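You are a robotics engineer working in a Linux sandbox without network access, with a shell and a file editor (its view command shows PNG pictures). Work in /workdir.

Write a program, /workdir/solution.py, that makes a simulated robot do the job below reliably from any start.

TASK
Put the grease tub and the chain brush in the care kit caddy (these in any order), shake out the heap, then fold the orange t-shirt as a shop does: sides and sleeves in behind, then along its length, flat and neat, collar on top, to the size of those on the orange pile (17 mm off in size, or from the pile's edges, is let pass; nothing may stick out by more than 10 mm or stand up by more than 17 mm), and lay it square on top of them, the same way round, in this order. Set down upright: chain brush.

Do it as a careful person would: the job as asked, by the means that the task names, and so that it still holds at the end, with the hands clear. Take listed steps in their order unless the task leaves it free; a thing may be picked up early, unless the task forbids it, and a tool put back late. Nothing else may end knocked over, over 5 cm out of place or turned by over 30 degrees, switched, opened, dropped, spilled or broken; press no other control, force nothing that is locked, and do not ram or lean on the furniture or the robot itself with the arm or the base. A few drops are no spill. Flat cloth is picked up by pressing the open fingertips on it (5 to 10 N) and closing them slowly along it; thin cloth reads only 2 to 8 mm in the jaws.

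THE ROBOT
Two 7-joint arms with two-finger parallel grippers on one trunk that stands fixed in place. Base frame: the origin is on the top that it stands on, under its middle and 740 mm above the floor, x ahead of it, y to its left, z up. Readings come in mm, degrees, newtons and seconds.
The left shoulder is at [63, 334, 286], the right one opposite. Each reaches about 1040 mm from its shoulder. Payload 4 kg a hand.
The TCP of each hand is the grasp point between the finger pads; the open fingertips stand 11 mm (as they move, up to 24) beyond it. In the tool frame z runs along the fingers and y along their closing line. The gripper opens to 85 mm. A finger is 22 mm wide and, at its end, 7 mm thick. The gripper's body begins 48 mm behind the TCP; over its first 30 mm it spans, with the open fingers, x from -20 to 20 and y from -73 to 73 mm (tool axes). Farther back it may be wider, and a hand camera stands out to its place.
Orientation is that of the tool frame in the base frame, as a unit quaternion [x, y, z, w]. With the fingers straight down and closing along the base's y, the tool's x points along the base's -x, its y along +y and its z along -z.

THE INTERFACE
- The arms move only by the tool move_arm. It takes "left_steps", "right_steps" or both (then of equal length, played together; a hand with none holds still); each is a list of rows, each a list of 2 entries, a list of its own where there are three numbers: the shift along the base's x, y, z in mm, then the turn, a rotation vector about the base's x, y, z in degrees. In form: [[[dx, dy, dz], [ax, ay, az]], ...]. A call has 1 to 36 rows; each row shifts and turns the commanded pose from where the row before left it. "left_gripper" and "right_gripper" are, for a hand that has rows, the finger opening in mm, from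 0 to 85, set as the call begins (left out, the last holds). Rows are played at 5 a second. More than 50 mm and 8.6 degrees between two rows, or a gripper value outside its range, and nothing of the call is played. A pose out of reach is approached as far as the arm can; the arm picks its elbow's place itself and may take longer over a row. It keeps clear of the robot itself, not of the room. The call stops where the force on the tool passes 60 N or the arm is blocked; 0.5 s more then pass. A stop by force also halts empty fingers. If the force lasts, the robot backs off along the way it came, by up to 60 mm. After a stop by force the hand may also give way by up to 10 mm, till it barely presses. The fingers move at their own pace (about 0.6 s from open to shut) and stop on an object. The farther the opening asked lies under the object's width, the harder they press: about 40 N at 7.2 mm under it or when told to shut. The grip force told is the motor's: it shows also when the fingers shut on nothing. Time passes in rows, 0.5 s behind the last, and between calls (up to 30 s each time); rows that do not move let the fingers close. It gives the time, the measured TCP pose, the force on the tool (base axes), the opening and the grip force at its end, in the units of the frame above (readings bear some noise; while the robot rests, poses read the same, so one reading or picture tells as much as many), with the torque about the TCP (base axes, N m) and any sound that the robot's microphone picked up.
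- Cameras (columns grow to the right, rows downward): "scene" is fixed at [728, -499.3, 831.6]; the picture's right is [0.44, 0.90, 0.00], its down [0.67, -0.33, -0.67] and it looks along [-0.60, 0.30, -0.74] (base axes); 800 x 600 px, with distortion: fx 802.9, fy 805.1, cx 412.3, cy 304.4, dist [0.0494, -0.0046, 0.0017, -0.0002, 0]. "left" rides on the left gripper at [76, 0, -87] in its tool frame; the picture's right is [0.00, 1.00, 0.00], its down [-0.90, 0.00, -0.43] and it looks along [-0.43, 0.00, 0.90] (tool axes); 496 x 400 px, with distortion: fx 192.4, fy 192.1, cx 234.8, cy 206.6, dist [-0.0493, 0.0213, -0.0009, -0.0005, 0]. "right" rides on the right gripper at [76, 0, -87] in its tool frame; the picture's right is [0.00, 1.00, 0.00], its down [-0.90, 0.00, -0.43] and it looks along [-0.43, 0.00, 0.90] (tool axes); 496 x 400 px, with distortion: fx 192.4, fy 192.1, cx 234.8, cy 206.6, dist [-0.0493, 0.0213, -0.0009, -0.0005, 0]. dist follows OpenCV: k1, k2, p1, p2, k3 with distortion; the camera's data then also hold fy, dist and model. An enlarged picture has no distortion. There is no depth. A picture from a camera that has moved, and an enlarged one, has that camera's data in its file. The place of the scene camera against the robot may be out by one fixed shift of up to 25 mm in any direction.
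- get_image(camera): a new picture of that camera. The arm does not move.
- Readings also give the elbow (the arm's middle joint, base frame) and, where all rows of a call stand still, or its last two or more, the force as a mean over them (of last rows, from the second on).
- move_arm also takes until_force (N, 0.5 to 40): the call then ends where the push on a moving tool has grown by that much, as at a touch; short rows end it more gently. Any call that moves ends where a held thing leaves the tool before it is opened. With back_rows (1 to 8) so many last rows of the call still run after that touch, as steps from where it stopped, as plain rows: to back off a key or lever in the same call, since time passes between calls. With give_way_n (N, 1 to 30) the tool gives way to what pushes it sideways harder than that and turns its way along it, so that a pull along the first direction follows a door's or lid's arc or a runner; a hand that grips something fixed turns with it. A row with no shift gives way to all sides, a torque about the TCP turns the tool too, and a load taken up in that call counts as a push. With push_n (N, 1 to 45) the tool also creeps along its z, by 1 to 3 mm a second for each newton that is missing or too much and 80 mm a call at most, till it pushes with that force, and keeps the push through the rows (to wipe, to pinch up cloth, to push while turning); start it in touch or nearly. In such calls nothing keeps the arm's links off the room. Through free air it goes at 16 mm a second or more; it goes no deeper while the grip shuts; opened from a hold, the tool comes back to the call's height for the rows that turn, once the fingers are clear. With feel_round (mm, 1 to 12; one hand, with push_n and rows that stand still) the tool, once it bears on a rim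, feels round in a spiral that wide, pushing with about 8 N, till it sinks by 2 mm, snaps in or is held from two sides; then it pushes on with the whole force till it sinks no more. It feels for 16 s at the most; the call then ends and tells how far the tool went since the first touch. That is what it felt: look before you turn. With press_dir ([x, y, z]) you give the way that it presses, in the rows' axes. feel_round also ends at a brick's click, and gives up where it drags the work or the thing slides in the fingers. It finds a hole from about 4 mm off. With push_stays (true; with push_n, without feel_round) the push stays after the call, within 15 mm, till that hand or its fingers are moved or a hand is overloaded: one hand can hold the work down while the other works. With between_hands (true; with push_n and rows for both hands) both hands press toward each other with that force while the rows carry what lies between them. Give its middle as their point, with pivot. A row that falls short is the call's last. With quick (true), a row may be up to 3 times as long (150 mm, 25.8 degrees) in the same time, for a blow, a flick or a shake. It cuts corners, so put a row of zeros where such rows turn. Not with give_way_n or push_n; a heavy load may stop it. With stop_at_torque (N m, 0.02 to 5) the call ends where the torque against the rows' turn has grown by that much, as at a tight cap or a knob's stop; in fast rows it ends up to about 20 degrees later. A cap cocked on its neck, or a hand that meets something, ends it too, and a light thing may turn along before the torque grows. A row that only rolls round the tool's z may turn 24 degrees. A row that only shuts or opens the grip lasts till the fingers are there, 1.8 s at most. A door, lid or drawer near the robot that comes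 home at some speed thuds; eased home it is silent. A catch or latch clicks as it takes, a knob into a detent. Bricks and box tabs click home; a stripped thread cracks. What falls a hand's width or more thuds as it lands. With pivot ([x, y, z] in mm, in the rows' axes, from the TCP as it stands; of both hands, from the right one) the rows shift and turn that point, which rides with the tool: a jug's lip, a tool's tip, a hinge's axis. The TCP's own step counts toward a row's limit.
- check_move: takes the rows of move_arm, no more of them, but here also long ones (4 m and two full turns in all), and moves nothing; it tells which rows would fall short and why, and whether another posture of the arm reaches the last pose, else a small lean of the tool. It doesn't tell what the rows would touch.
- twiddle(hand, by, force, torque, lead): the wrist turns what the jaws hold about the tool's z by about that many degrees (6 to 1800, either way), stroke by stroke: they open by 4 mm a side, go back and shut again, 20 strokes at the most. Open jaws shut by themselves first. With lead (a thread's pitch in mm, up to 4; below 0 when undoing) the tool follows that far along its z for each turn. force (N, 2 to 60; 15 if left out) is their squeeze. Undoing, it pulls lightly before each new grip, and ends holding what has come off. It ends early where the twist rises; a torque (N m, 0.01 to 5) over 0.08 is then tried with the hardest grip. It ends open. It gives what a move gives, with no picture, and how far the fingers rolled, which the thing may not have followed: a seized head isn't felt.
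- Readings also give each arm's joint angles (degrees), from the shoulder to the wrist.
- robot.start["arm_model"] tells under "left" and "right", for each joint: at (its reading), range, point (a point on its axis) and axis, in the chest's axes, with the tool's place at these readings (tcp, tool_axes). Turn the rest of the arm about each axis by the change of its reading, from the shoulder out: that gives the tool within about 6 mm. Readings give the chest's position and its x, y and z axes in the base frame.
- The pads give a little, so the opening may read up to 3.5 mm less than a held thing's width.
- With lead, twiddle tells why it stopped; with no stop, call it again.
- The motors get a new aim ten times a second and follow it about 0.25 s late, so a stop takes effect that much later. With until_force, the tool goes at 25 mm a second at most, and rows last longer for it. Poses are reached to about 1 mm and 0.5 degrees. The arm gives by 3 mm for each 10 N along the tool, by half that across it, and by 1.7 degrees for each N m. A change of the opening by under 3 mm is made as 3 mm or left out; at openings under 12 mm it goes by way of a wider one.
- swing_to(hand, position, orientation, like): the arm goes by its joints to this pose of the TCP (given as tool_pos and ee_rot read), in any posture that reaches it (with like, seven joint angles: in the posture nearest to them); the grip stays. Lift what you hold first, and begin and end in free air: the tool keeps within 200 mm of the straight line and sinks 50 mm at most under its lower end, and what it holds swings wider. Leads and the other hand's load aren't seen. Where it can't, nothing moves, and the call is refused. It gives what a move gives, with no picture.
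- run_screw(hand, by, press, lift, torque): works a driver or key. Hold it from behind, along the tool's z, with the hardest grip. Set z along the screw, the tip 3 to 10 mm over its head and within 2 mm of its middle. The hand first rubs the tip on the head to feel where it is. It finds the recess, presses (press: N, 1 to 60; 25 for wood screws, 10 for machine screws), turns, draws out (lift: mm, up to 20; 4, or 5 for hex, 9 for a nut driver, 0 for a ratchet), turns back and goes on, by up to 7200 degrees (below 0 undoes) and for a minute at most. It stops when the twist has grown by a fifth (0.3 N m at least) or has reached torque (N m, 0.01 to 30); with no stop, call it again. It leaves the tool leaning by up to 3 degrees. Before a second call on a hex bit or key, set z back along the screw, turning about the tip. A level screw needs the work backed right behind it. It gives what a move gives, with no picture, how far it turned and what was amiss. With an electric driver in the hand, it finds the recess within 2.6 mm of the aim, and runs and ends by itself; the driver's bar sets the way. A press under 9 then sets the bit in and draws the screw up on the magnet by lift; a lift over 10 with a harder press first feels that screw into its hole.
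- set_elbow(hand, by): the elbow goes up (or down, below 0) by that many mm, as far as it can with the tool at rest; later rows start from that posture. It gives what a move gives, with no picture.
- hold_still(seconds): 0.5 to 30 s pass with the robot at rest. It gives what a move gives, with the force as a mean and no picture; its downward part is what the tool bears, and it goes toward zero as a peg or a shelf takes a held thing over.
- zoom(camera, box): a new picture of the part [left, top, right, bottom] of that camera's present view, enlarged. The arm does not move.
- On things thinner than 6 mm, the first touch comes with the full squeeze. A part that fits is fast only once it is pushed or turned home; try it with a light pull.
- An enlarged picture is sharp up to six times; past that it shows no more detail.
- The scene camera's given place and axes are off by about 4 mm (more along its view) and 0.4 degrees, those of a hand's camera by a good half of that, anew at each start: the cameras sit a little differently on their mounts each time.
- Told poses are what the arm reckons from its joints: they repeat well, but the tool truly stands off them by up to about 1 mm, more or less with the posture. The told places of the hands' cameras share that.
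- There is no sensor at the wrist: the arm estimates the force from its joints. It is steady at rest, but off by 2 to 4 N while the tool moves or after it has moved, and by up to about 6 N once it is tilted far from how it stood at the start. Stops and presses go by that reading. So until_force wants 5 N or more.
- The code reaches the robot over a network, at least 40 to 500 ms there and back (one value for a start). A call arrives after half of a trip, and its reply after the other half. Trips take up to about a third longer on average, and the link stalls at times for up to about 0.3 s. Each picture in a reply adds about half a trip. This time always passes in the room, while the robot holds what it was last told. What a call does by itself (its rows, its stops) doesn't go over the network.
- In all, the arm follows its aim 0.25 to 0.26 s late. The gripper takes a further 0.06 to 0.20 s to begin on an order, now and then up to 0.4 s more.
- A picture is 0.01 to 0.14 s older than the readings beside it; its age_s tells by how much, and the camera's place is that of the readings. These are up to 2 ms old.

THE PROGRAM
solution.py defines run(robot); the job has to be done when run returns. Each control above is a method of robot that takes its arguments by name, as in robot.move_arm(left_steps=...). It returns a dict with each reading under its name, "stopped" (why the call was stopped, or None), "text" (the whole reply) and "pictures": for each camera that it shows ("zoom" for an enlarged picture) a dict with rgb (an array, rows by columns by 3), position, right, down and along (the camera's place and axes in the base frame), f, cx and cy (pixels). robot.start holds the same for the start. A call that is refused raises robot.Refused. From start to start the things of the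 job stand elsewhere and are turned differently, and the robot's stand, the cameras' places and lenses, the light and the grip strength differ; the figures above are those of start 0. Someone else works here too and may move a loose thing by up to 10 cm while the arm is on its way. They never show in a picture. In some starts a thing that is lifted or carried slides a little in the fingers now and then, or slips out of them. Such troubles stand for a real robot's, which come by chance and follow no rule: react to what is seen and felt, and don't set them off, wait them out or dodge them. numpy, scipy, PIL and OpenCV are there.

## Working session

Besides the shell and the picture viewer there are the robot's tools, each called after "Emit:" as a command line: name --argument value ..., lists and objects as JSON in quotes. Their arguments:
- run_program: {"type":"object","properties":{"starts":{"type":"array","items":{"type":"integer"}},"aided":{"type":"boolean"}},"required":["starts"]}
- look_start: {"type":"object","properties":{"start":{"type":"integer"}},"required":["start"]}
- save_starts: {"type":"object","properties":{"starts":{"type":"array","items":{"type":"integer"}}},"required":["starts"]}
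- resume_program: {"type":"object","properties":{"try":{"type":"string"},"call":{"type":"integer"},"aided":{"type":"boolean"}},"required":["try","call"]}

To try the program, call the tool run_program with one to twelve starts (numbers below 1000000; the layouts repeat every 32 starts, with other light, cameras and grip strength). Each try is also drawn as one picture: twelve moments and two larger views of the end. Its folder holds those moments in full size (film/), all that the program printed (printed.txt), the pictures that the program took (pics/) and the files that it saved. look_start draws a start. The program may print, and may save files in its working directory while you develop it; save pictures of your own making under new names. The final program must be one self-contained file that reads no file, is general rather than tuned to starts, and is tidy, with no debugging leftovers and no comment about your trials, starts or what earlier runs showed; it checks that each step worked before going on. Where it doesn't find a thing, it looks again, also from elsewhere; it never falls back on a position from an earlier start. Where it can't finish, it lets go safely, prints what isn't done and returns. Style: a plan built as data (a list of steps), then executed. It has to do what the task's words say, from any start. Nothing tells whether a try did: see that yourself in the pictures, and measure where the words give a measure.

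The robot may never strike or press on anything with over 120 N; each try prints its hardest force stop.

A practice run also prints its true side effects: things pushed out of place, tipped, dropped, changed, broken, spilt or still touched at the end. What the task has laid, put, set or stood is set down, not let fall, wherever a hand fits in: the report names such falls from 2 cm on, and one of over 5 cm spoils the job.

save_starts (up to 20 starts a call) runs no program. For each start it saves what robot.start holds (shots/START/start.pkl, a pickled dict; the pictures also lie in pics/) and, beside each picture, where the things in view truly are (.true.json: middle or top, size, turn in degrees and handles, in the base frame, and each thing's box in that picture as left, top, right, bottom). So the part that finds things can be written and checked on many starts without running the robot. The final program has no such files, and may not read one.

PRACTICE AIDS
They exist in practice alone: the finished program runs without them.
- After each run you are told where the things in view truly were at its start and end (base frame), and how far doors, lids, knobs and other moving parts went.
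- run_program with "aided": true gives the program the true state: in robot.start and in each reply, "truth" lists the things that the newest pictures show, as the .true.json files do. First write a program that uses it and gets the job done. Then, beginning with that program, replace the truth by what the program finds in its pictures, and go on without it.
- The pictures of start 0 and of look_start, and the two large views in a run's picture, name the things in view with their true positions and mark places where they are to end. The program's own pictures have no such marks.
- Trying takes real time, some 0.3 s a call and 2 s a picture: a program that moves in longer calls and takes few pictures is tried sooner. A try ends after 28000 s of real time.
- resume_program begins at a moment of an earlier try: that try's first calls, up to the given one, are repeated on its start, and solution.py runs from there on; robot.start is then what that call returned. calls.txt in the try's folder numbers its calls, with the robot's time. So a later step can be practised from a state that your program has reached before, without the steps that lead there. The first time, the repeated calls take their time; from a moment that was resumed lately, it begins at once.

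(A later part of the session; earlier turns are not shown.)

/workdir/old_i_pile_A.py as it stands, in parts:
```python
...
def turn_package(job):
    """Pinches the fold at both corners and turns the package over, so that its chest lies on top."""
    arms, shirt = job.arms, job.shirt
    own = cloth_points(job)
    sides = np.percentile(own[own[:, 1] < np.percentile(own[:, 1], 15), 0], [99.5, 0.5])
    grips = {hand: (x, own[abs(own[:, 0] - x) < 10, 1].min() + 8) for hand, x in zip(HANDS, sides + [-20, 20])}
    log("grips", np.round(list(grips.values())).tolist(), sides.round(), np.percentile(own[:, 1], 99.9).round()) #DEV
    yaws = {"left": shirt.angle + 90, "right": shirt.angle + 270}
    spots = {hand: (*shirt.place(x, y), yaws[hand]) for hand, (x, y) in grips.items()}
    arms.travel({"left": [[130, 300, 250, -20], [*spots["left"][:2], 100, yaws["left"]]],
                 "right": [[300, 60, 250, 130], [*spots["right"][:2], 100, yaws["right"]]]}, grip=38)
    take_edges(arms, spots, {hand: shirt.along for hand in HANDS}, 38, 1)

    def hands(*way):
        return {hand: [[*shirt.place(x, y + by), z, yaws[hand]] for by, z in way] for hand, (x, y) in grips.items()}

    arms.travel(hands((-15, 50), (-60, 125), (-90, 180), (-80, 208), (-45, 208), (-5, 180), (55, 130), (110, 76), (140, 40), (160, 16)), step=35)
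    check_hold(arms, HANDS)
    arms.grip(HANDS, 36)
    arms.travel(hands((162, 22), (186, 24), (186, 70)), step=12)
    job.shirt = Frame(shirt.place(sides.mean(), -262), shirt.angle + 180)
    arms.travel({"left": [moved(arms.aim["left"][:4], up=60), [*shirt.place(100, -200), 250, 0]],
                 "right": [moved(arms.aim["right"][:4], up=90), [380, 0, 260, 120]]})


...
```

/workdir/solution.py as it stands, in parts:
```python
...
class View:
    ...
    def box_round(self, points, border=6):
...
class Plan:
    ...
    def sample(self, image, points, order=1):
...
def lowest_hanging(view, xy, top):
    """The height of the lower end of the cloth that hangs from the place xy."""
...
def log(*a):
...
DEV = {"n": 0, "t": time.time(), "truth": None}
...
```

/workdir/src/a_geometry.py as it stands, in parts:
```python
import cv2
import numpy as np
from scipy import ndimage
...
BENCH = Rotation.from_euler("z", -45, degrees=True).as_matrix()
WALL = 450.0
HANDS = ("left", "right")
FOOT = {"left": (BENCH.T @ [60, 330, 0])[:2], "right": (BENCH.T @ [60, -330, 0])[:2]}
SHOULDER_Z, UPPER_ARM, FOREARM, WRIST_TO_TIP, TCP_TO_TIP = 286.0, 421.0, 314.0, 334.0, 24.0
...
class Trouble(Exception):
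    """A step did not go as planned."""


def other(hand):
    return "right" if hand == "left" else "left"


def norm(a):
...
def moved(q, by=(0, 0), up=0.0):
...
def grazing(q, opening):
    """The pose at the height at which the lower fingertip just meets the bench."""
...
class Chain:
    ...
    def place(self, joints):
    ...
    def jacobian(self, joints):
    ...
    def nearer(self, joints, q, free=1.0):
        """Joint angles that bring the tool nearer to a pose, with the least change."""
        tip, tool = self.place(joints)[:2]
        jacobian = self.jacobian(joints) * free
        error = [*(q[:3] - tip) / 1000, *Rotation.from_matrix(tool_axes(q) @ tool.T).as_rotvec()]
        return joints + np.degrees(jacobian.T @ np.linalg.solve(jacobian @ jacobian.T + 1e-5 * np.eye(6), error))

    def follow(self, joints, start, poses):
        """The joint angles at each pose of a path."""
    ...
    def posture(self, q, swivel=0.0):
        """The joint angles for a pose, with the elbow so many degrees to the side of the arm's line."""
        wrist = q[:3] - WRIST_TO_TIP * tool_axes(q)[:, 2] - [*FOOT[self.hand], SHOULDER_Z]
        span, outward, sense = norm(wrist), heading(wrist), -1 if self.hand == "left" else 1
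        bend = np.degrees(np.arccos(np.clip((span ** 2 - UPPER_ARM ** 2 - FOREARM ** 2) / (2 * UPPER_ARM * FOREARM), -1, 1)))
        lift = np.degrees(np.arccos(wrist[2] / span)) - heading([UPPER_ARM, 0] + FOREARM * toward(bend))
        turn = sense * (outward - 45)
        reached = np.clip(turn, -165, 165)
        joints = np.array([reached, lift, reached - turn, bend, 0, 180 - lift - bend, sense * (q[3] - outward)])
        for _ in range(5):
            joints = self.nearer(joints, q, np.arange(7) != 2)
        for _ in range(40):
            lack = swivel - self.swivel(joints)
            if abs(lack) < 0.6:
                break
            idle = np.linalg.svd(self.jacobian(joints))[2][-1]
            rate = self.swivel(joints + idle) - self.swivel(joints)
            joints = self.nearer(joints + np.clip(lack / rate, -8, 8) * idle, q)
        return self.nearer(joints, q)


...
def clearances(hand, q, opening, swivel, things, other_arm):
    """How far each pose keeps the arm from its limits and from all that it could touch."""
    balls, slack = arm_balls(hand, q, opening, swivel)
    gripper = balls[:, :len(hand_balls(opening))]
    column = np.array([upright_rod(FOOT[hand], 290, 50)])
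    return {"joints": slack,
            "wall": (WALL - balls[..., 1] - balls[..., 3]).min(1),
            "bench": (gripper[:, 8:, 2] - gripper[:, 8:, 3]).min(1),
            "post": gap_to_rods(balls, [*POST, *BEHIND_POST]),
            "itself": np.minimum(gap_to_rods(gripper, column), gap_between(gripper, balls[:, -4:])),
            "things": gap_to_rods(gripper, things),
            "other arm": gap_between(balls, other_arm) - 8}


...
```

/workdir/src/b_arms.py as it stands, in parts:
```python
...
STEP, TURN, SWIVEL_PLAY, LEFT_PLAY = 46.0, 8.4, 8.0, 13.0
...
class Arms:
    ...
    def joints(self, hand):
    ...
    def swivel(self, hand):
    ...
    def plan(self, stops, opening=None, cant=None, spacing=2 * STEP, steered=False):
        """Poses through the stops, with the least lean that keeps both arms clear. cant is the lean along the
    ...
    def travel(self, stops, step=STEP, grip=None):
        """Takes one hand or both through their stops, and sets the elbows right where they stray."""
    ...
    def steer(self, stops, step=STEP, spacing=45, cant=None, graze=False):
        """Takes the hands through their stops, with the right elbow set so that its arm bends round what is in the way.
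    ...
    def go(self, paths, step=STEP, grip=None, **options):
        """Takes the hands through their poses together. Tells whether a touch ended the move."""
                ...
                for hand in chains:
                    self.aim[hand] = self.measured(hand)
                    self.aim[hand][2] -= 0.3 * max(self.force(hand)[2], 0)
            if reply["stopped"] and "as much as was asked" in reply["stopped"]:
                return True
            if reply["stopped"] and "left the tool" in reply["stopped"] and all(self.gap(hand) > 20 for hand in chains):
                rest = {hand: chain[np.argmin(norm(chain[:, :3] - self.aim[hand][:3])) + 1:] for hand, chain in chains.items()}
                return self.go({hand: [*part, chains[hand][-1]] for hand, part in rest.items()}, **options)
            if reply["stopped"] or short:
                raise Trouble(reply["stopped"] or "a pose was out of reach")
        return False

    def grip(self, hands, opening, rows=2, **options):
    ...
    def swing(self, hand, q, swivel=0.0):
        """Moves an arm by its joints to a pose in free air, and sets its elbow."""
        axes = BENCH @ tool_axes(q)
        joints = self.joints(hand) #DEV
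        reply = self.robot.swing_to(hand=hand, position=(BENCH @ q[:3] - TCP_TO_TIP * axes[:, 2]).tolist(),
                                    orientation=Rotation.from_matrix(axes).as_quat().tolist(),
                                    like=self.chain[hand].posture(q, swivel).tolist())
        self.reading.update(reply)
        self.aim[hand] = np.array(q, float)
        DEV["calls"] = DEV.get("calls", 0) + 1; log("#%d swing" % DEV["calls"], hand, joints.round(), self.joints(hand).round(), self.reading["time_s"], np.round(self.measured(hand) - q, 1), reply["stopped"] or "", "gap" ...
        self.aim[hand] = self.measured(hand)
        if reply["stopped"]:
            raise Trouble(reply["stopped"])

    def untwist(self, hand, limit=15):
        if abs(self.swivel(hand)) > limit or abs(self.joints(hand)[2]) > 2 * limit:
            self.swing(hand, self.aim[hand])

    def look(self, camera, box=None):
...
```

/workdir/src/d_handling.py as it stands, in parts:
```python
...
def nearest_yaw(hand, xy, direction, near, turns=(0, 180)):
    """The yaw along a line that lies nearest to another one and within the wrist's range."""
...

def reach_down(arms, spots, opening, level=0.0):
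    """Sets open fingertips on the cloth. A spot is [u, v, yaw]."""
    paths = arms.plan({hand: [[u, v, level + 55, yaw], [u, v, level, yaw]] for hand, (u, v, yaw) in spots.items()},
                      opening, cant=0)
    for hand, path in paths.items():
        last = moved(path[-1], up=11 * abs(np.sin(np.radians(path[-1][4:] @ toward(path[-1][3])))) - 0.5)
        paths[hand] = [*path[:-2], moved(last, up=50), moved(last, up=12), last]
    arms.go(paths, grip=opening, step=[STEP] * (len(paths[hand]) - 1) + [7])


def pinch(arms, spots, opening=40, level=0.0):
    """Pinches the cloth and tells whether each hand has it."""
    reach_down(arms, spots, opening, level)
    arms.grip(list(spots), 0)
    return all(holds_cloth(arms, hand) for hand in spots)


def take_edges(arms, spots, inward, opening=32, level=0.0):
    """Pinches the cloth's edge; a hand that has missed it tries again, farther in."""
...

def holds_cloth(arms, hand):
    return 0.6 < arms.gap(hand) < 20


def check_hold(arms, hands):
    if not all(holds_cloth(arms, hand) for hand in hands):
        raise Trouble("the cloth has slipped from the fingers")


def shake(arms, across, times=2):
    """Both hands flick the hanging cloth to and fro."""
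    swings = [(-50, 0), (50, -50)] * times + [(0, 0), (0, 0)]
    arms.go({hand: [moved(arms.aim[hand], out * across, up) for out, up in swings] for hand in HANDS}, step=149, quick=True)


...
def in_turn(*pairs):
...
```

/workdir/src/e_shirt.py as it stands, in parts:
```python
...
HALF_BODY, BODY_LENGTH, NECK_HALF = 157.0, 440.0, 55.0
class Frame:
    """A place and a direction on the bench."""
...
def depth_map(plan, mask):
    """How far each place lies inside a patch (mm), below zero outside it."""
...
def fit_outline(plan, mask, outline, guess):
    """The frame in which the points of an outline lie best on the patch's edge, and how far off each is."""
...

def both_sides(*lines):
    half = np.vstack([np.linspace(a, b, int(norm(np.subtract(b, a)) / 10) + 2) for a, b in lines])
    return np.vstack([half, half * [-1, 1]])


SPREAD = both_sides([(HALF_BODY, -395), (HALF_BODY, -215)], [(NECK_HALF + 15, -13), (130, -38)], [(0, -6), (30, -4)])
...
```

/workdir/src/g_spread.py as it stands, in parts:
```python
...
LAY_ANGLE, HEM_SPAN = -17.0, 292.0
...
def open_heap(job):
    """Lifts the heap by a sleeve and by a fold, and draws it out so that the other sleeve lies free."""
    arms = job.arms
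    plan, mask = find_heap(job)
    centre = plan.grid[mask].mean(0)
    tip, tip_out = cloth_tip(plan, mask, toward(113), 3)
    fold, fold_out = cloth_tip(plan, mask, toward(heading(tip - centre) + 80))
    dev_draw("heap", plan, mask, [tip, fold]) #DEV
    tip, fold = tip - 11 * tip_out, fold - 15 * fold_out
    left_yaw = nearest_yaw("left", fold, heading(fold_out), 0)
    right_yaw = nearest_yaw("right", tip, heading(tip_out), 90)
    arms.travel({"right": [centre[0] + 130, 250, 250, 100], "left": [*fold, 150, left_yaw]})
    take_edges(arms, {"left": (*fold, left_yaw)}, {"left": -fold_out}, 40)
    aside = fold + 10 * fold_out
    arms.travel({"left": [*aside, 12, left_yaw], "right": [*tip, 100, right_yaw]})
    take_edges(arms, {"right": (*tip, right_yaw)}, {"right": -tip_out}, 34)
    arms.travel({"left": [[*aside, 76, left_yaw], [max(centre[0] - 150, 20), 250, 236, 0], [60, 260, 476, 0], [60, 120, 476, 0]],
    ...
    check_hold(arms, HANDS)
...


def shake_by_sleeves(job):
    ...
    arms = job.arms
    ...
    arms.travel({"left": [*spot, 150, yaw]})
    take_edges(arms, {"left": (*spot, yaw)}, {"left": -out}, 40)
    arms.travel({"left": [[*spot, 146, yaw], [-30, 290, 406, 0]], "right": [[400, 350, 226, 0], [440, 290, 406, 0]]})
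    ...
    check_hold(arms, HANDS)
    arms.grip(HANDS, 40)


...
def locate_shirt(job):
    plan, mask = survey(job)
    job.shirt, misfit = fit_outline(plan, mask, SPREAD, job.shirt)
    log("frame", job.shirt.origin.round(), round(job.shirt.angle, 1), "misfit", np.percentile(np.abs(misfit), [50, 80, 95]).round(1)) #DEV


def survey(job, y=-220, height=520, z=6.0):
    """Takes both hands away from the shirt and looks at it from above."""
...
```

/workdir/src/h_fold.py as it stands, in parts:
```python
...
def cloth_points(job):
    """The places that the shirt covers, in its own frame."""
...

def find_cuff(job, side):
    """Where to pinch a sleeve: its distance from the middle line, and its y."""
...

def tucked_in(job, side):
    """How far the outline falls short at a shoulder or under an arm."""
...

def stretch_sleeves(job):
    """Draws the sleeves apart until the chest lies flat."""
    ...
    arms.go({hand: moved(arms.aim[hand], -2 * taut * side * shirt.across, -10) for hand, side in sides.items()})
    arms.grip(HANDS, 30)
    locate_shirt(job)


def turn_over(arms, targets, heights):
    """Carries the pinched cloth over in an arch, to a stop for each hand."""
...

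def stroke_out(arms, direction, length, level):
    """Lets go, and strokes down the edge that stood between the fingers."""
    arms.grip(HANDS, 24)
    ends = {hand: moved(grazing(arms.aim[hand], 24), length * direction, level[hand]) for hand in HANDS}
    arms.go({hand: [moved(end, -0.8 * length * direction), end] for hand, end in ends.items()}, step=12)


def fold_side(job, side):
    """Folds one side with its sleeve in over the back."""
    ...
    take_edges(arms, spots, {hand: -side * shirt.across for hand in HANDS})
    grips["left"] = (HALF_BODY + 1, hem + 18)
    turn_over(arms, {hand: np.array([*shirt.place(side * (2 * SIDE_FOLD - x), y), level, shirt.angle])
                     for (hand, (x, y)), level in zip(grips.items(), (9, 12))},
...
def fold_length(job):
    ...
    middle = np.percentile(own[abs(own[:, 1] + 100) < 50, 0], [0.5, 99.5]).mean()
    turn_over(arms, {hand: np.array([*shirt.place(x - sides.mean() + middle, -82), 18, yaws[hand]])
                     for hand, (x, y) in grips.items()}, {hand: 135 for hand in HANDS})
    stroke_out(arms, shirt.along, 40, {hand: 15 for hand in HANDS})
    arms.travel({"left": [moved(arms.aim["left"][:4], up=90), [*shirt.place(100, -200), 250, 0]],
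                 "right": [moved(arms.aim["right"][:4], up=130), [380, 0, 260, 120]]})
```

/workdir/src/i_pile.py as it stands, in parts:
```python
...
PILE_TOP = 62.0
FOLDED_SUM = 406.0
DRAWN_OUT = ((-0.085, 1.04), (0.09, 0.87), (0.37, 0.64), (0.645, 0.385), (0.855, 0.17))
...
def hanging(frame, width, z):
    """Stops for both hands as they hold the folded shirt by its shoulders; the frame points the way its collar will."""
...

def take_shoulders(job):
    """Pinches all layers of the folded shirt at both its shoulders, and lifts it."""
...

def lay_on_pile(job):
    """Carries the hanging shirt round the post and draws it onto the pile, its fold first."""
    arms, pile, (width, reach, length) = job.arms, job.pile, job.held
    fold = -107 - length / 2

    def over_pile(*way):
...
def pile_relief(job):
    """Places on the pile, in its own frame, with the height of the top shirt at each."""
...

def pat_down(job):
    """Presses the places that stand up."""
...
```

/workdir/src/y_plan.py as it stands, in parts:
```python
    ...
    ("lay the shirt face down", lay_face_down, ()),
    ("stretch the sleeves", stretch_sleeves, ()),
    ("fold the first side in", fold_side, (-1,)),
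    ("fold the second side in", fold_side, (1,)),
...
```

View /workdir/v/a.png

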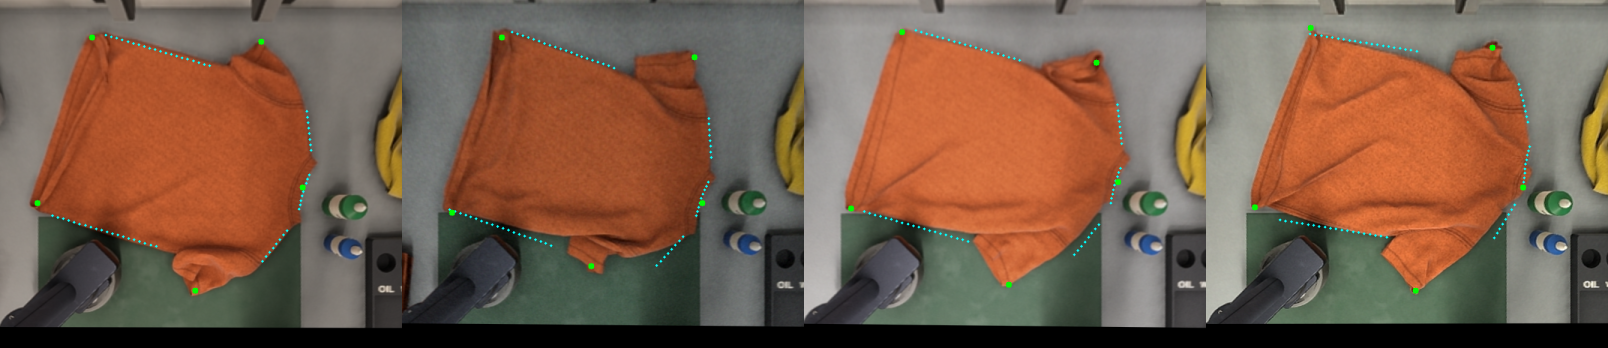

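```bash
cd /workdir && cp -r src src_054 && python3 - <<'E'
import re
def sub(f,a,b,n=1):
    s=open('src/'+f).read(); assert s.count(a)>=1,(f,a); open('src/'+f,'w').write(s.replace(a,b) if n==0 else s.replace(a,b,n))
def cut(f,a,b,new=''):
    s=open('src/'+f).read(); i=s.index(a); j=s.index(b,i) if b else len(s); open('src/'+f,'w').write(s[:i]+new+s[j:])
# geometry
sub('a_geometry.py','''    """A step did not go as planned."""
''','''    """A step did not go as planned."""


class Slip(Trouble):
    """A hand has lost what it held."""
''')
sub('a_geometry.py','''        return joints + np.degrees(jacobian.T @ np.linalg.solve(jacobian @ jacobian.T + 1e-5 * np.eye(6), error))''',
'''        change = np.degrees(jacobian.T @ np.linalg.solve(jacobian @ jacobian.T + 1e-5 * np.eye(6), error))
        return joints + change / max(np.abs(change).max() / 25, 1)''')
sub('a_geometry.py','for _ in range(5):\n            joints = self.nearer(joints, q, np','for _ in range(8):\n            joints = self.nearer(joints, q, np')
sub('a_geometry.py','''            "wall": (WALL - balls[..., 1] - balls[..., 3]).min(1),''','''            "wall": WALL - np.maximum((balls[..., 1] + balls[..., 3]).max(1), balls[:, -5, 1] + ELBOW_WIDTH),''')
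sub('a_geometry.py','WALL = 450.0\n','WALL, ELBOW_WIDTH = 450.0, 78.0\n')
# arms
sub('b_arms.py','''            if reply["stopped"] or short:
                raise Trouble(''','''            if reply["stopped"] and "left the tool" in reply["stopped"]:
                raise Slip("the load has slipped from the fingers")
            if reply["stopped"] or short:
                raise Trouble(''')
sub('b_arms.py','''        reply = self.robot.swing_to(hand=hand, position=(BENCH @ q[:3] - TCP_TO_TIP * axes[:, 2]).tolist(),
                                    orientation=Rotation.from_matrix(axes).as_quat().tolist(),
                                    like=self.chain[hand].posture(q, swivel).tolist())
''','''        reply = self.robot.swing_to(hand=hand, position=(BENCH @ q[:3] - TCP_TO_TIP * axes[:, 2]).tolist(),
                                    orientation=Rotation.from_matrix(axes).as_quat().tolist(),
                                    like=np.clip(self.chain[hand].posture(q, swivel), -175, 175).tolist())
''')
sub('b_arms.py','''    def untwist(self, hand, limit=15):
        if abs(self.swivel(hand)) > limit or abs(self.joints(hand)[2]) > 2 * limit:
            self.swing(hand, self.aim[hand])
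''','''    def untwist(self, hand, limit=15, swivel=0.0):
        """Brings an elbow that has strayed back to its swivel, if the arm can do so where it is."""
        if abs(self.swivel(hand) - swivel) > limit or abs(self.joints(hand)[2]) > 2 * limit:
            with contextlib.suppress(self.robot.Refused):
                self.swing(hand, self.aim[hand], swivel)

    def spare_wall(self, poses):
        """Swings the left elbow away from the wall if a path would bring it near."""
        chain = self.chain["left"]
        elbows = [chain.place(joints)[2][3] for joints in chain.follow(self.joints("left"), self.aim["left"], poses)]
        excess = np.max(elbows, 0)[1] + ELBOW_WIDTH + 12 - WALL
        if excess > 0:
            self.untwist("left", 0, self.swivel("left") - 4 - excess / 4)
''')
sub('a_geometry.py','import cv2\n','import contextlib\n\nimport cv2\n')
# handling
sub('d_handling.py','''    arms.go(paths, grip=opening, step=[STEP]''','''    if "left" in paths:
        arms.spare_wall(paths["left"])
    arms.go(paths, grip=opening, step=[STEP]''')
cut('d_handling.py','def pinch(','def holds_cloth','''def take_edges(arms, spots, inward, opening=32, least=0.6):
    """Pinches the cloth's edge and lifts it a little; a hand that has missed it tries again, farther in."""
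    missing = list(spots)
    for depth in (0, 6, 13):
        reach_down(arms, {hand: (*(spots[hand][:2] + depth * inward[hand]), spots[hand][2]) for hand in missing}, opening)
        arms.grip(missing, 0)
        with contextlib.suppress(Slip):
            arms.go({hand: [moved(arms.aim[hand], up=10)] for hand in missing}, step=5)
        missing = [hand for hand in spots if not holds_cloth(arms, hand) or arms.gap(hand) < least and not depth]
        if not missing:
            return
        log("pinch missed", missing) #DEV
        arms.grip(missing, opening)
    raise Trouble("the cloth's edge could not be pinched")


''')
sub('d_handling.py','raise Trouble("the cloth has slipped','raise Slip("the cloth has slipped')
sub('d_handling.py','''def shake(arms''','''def stroke_out(arms, direction, length, level):
    """Lets go, and strokes down the edge that stood between the fingers."""
    arms.grip(HANDS, 24)
    ends = {hand: moved(grazing(arms.aim[hand], 24), length * direction, level[hand]) for hand in HANDS}
    arms.go({hand: [moved(end, -0.8 * length * direction), end] for hand, end in ends.items()}, step=12)


def shake(arms''')
s=open('src/d_handling.py').read()
s=s.replace('def reach_down(arms, spots, opening, level=0.0):','def reach_down(arms, spots, opening):').replace('[[u, v, level + 55, yaw], [u, v, level, yaw]]','[[u, v, 55, yaw], [u, v, 0, yaw]]')
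open('src/d_handling.py','w').write(s)
# shirt fit
sub('e_shirt.py','''def both_sides(''','''def fit_spread(plan, mask, guess):
    """The frame of the spread shirt, near a guess. Tucks may draw its outline in, but nothing lies beyond it."""
    depth, expected = depth_map(plan, mask), np.array([*guess.origin, guess.angle])

    def misfit(p):
        beyond = plan.sample(depth, Frame(p[:2], p[2]).place(*SPREAD.T))
        scale = np.where(beyond > 0, 20, 4)
        return [*(np.sign(beyond) * scale * np.sqrt(np.log1p((beyond / scale) ** 2))), *((p - expected) * [0.3, 0.3, 1.8])]

    fits = [least_squares(misfit, expected + [*(k * guess.across), k / 8], x_scale=[1, 1, 0.3], diff_step=1e-3) for k in (-25, 0, 25)]
    p = min(fits, key=lambda fit: fit.cost).x
    shirt = Frame(p[:2], p[2])
    return shirt, plan.sample(depth, shirt.place(*SPREAD.T))


def both_sides(''')
sub('g_spread.py','''    arms.grip(HANDS, 40)
    job.shirt = Frame(line.place(0, BODY_LENGTH - 25), LAY_ANGLE)''','''    stroke_out(arms, -line.along, 18, {hand: 7 for hand in HANDS})
    arms.go({hand: moved(arms.aim[hand], up=30) for hand in HANDS}, step=10)
    job.shirt = Frame(line.place(13, 405), LAY_ANGLE + 1.5)''')
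sub('g_spread.py','fit_outline(plan, mask, SPREAD, job.shirt)','fit_spread(plan, mask, job.shirt)')
sub('g_spread.py','{"right": -tip_out}, 34)','{"right": -tip_out}, 34, 2.0)')
sub('g_spread.py','{"left": -out}, 40)','{"left": -out}, 40, 2.0)')
# folding
cut('h_fold.py','def stretch_sleeves','def turn_over')
cut('h_fold.py','def stroke_out','def fold_side')
sub('h_fold.py','''    grips["left"] = (HALF_BODY + 1, hem + 18)
''','''    x, y = grips["right"]
    grips = {"left": (HALF_BODY + 1, hem + 18), "right": (min(x + 8 + 2 * tucked_in(job, side), 230), max(y, -125))}
    log("material", np.round(grips["right"])) #DEV
''')
sub('h_fold.py','''    turn_over(arms, {hand: np.array([*shirt.place(x - sides.mean() + middle, -82), 18, yaws[hand]])
                     for hand, (x, y) in grips.items()}, {hand: 135 for hand in HANDS})
    stroke_out(arms, shirt.along, 40, {hand: 15 for hand in HANDS})
''','''    turn_over(arms, {hand: np.array([*shirt.place(x - sides.mean() + middle, collar_top(own) - 62), 22, yaws[hand]])
                     for hand, (x, y) in grips.items()}, {hand: 135 for hand in HANDS})
    arms.grip(HANDS, 24)
    arms.go({hand: moved(arms.aim[hand], 40 * shirt.along) for hand in HANDS}, step=12)
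''')
sub('h_fold.py','''def find_cuff(''','''def collar_top(own):
    return np.percentile(own[own[:, 1] > -60, 1], 99.7)


def find_cuff(''')
sub('y_plan.py','''    ("stretch the sleeves", stretch_sleeves, ()),
''','')
# pile
sub('i_pile.py','FOLDED_SUM = 406.0','FOLDED_SUM = 412.0')
cut('i_pile.py','def take_shoulders','def lay_on_pile','''def pinch_layers(arms, shirt, places, inner, outer):
    """Pinches the folded shirt from its upper edge to a line across it, with the inner fingers kept on that line."""
    opening, width = outer - inner, places[1] - places[0]
    line = Frame(shirt.place(places.mean(), (inner + outer) / 2), shirt.angle + 180)
    arms.grip(HANDS, opening)
    arms.steer(in_turn(hanging(line, width, 40)), cant=0)
    arms.go({hand: grazing(arms.aim[hand], opening) for hand in HANDS}, step=10)
    for gap in (*np.linspace(opening, 15, 5)[1:], 0):
        by = (opening - 15) / 8 - 0.5 if gap else 3
        arms.go({hand: grazing(moved(arms.aim[hand], by * line.along), max(gap, 10)) for hand in HANDS}, grip=gap)
    return min(arms.gap(hand) for hand in HANDS)


def take_shoulders(job):
    """Pinches all layers of the folded shirt at both its shoulders, and lifts it."""
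    arms, shirt = job.arms, job.shirt
    survey(job, -120, 400, 12)
    own = cloth_points(job)
    sides = np.percentile(own[abs(own[:, 1] + 90) < 25, 0], [0.5, 99.5])
    places, top = sides + [20, -20], collar_top(own)
    edge = np.mean([own[abs(own[:, 0] - x) < 8, 1].max() for x in places])
    fold = np.mean([own[abs(own[:, 0] - x) < 15, 1].min() for x in places / 2])
    inner, width = top + np.clip(FOLDED_SUM - 2 * (top - fold) - 22, -72, -55), places[1] - places[0]
    line = Frame(shirt.place(places.mean(), (inner + edge) / 2), shirt.angle + 180)
    log("shoulders", sides.round(), "top", top.round(), "edge", edge.round(), "L", (top - fold).round(), "inner", (inner - top).round()) #DEV
    arms.travel({"left": [*line.place(130, 60), 240, line.angle - 270]})
    arms.travel({"right": [[400, 120, 260, 130], [*line.place(-110, -20), 220, line.angle + 30]]})
    arms.steer(in_turn(hanging(line, width + 30, 130)))
    if pinch_layers(arms, shirt, places, inner, edge + 2) < 5.6:
        log("thin pinch", arms.gap("left"), arms.gap("right")) #DEV
        arms.grip(HANDS, 30)
        arms.go({hand: moved(arms.aim[hand], up=40) for hand in HANDS}, step=15)
        inner -= 14
        pinch_layers(arms, shirt, places, inner, edge - 4)
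    line = Frame(shirt.place(places.mean(), inner + 9), line.angle)
    way = ((15, 55), (50, 120), (105, 175), (155, 240))
    arms.steer(in_turn(*[hanging(Frame(line.place(0, y), line.angle), width, z) for y, z in way]), step=25)
    check_hold(arms, HANDS)
    middle = (arms.aim["left"] + arms.aim["right"]) / 2
    view = arms.look("scene", arms.look("scene").box_round([[middle[0] + a, middle[1] + b, z] for a in (-130, 130) for b in (-130, 130) for z in (0, 260)]))
    log("hangs", (240 - lowest_hanging(view, middle[:2], 200)).round(), "reach", (inner - fold + 5).round()) #DEV
    job.held = width, inner - fold + 5, top - fold - 10


''')
sub('i_pile.py','fold = -107 - length / 2','fold = -106 - length / 2')
sub('i_pile.py','''    arms.grip(HANDS, 30)
    try:
        arms.steer(over_pile((fold + reach + 8, 12), (-8, 12)),''','''    arms.grip(HANDS, 36)
    try:
        arms.steer(over_pile((fold + reach + 8, 14), (5, 14)),''')
cut('i_pile.py','def pat_down',None,'''def humps(own, height, least):
    """The places that stand up, from the fold to the collar."""
    height = ndimage.gaussian_filter(height, 4) * np.all(np.abs(own - [0, -112]) < [78, 98], -1)
    found = []
    while height.max() > least and len(found) < 7:
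        found.append(own.reshape(-1, 2)[np.argmax(height)])
        log("pat", found[-1], height.max().round()) #DEV
        height[norm(own - found[-1]) < 36] = 0
    return sorted(found, key=lambda hump: hump[1])


def pat_down(job):
    """Presses the places that stand up."""
    arms, pile = job.arms, job.pile
    for least in (30, 33, 34):
        spots = [pile.place(*hump) for hump in humps(*pile_relief(job), least)]
        if not spots:
            return
        for spot in spots:
            arms.travel({"left": [*spot, PILE_TOP + 70, nearest_yaw("left", spot, pile.angle, -130)]}, grip=22)
            arms.go({"left": [moved(arms.aim["left"], up=-61)] * 2 + [arms.aim["left"]]}, step=21)
    pile_relief(job)
''')
E
grep -n "line.place(0, -12\|(0, -12, 6)" src/g_spread.py; ./build.sh; python3 -m pyflakes solution.py 2>/dev/null | head; cat fakeB.py | head -50
```

```text
112:    arms.travel(in_turn(*[hands(line.place(x, y), z) for x, y, z in ((0, 300, 360), (15, 140, 225), (10, 30, 80), (0, -12, 6))]), step=45)
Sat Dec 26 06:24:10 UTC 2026
src=open('/workdir/fake.py').read().split("if __name__")[0]; exec(src)
import sys,os
if os.path.exists('/workdir/exB.py'): exec(open('/workdir/exB.py').read())
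for i,(u,v,a) in enumerate([(-189,-84,66),(-189,-84,113),(-189,34,66),(-189,34,113),(-376,-84,66),(-376,-84,113),(-376,34,66),(-376,34,113)]): PILES[100+i]=Frame(np.array([u,v])+113*toward(a),a)
for s,p in sorted(PILES.items()):
    if sys.argv[1:] and str(s) not in sys.argv[1:]: continue
    job=J(); M=Frame((140,215),163); st=hanging(M,150,240); job.shirt=M; job.held=(150,151,221)
    job.arms=A=Fake({'left':[*st['left'],*(12*toward(73))],'right':[*st['right'],*(-3*toward(73))]},{'left':0,'right':-40}); job.pile=p; t=time.time(); L=[]
    lay_on_pile.__globals__['shots']=lambda A,*a: L.append([(A.aim[h][4:]@np.c_[p.across,p.along]).round().astype(int).tolist() for h in HANDS])
    A.grip=lambda hs,o,**k: A.g.update({h:o for h in hs}); lay_on_pile(job)
    print(s,p.origin.round(),round(p.angle),A.calls,'%.0fs'%(time.time()-t),str(L).replace(' ',''),str({k:v for k,v in A.worst.items() if v[0]<3}).replace(' ',''))
```

```bash
cd /workdir && python3 fakeB.py 100 101 102 103 104 105 106 107 19 2>&1 | cut -c1-220
```

```text
100 [-143.   19.] 66 21 4s [[[-2,3],[-18,-41]]] {'r.post':(-26,[-120,-106,258,159,-6,-41],-30)}
101 [-233.   20.] 113 13 4s [[[0,0],[19,-14]]] {'r.post':(0,[-114,-70,130,203,7,-28],-29)}
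102 [-143.  137.] 66 18 4s [[[-1,13],[3,-24]]] {}
103 [-233.  138.] 113 14 4s [[[0,0],[22,-9]]] {'l.otherarm':(-2,[-219,-86,253,-157,5,0],0),'r.otherarm':(-2,[-81,-28,253,203,12,-30],-19)}
104 [-330.   19.] 66 17 5s [[[0,0],[3,-30]]] {}
105 [-420.   20.] 113 23 5s [[[0,0],[22,-9]]] {}
106 [-330.  137.] 66 14 4s [[[0,0],[19,-15]]] {}
107 [-420.  138.] 113 20 5s [[[0,0],[19,15]]] {}
```

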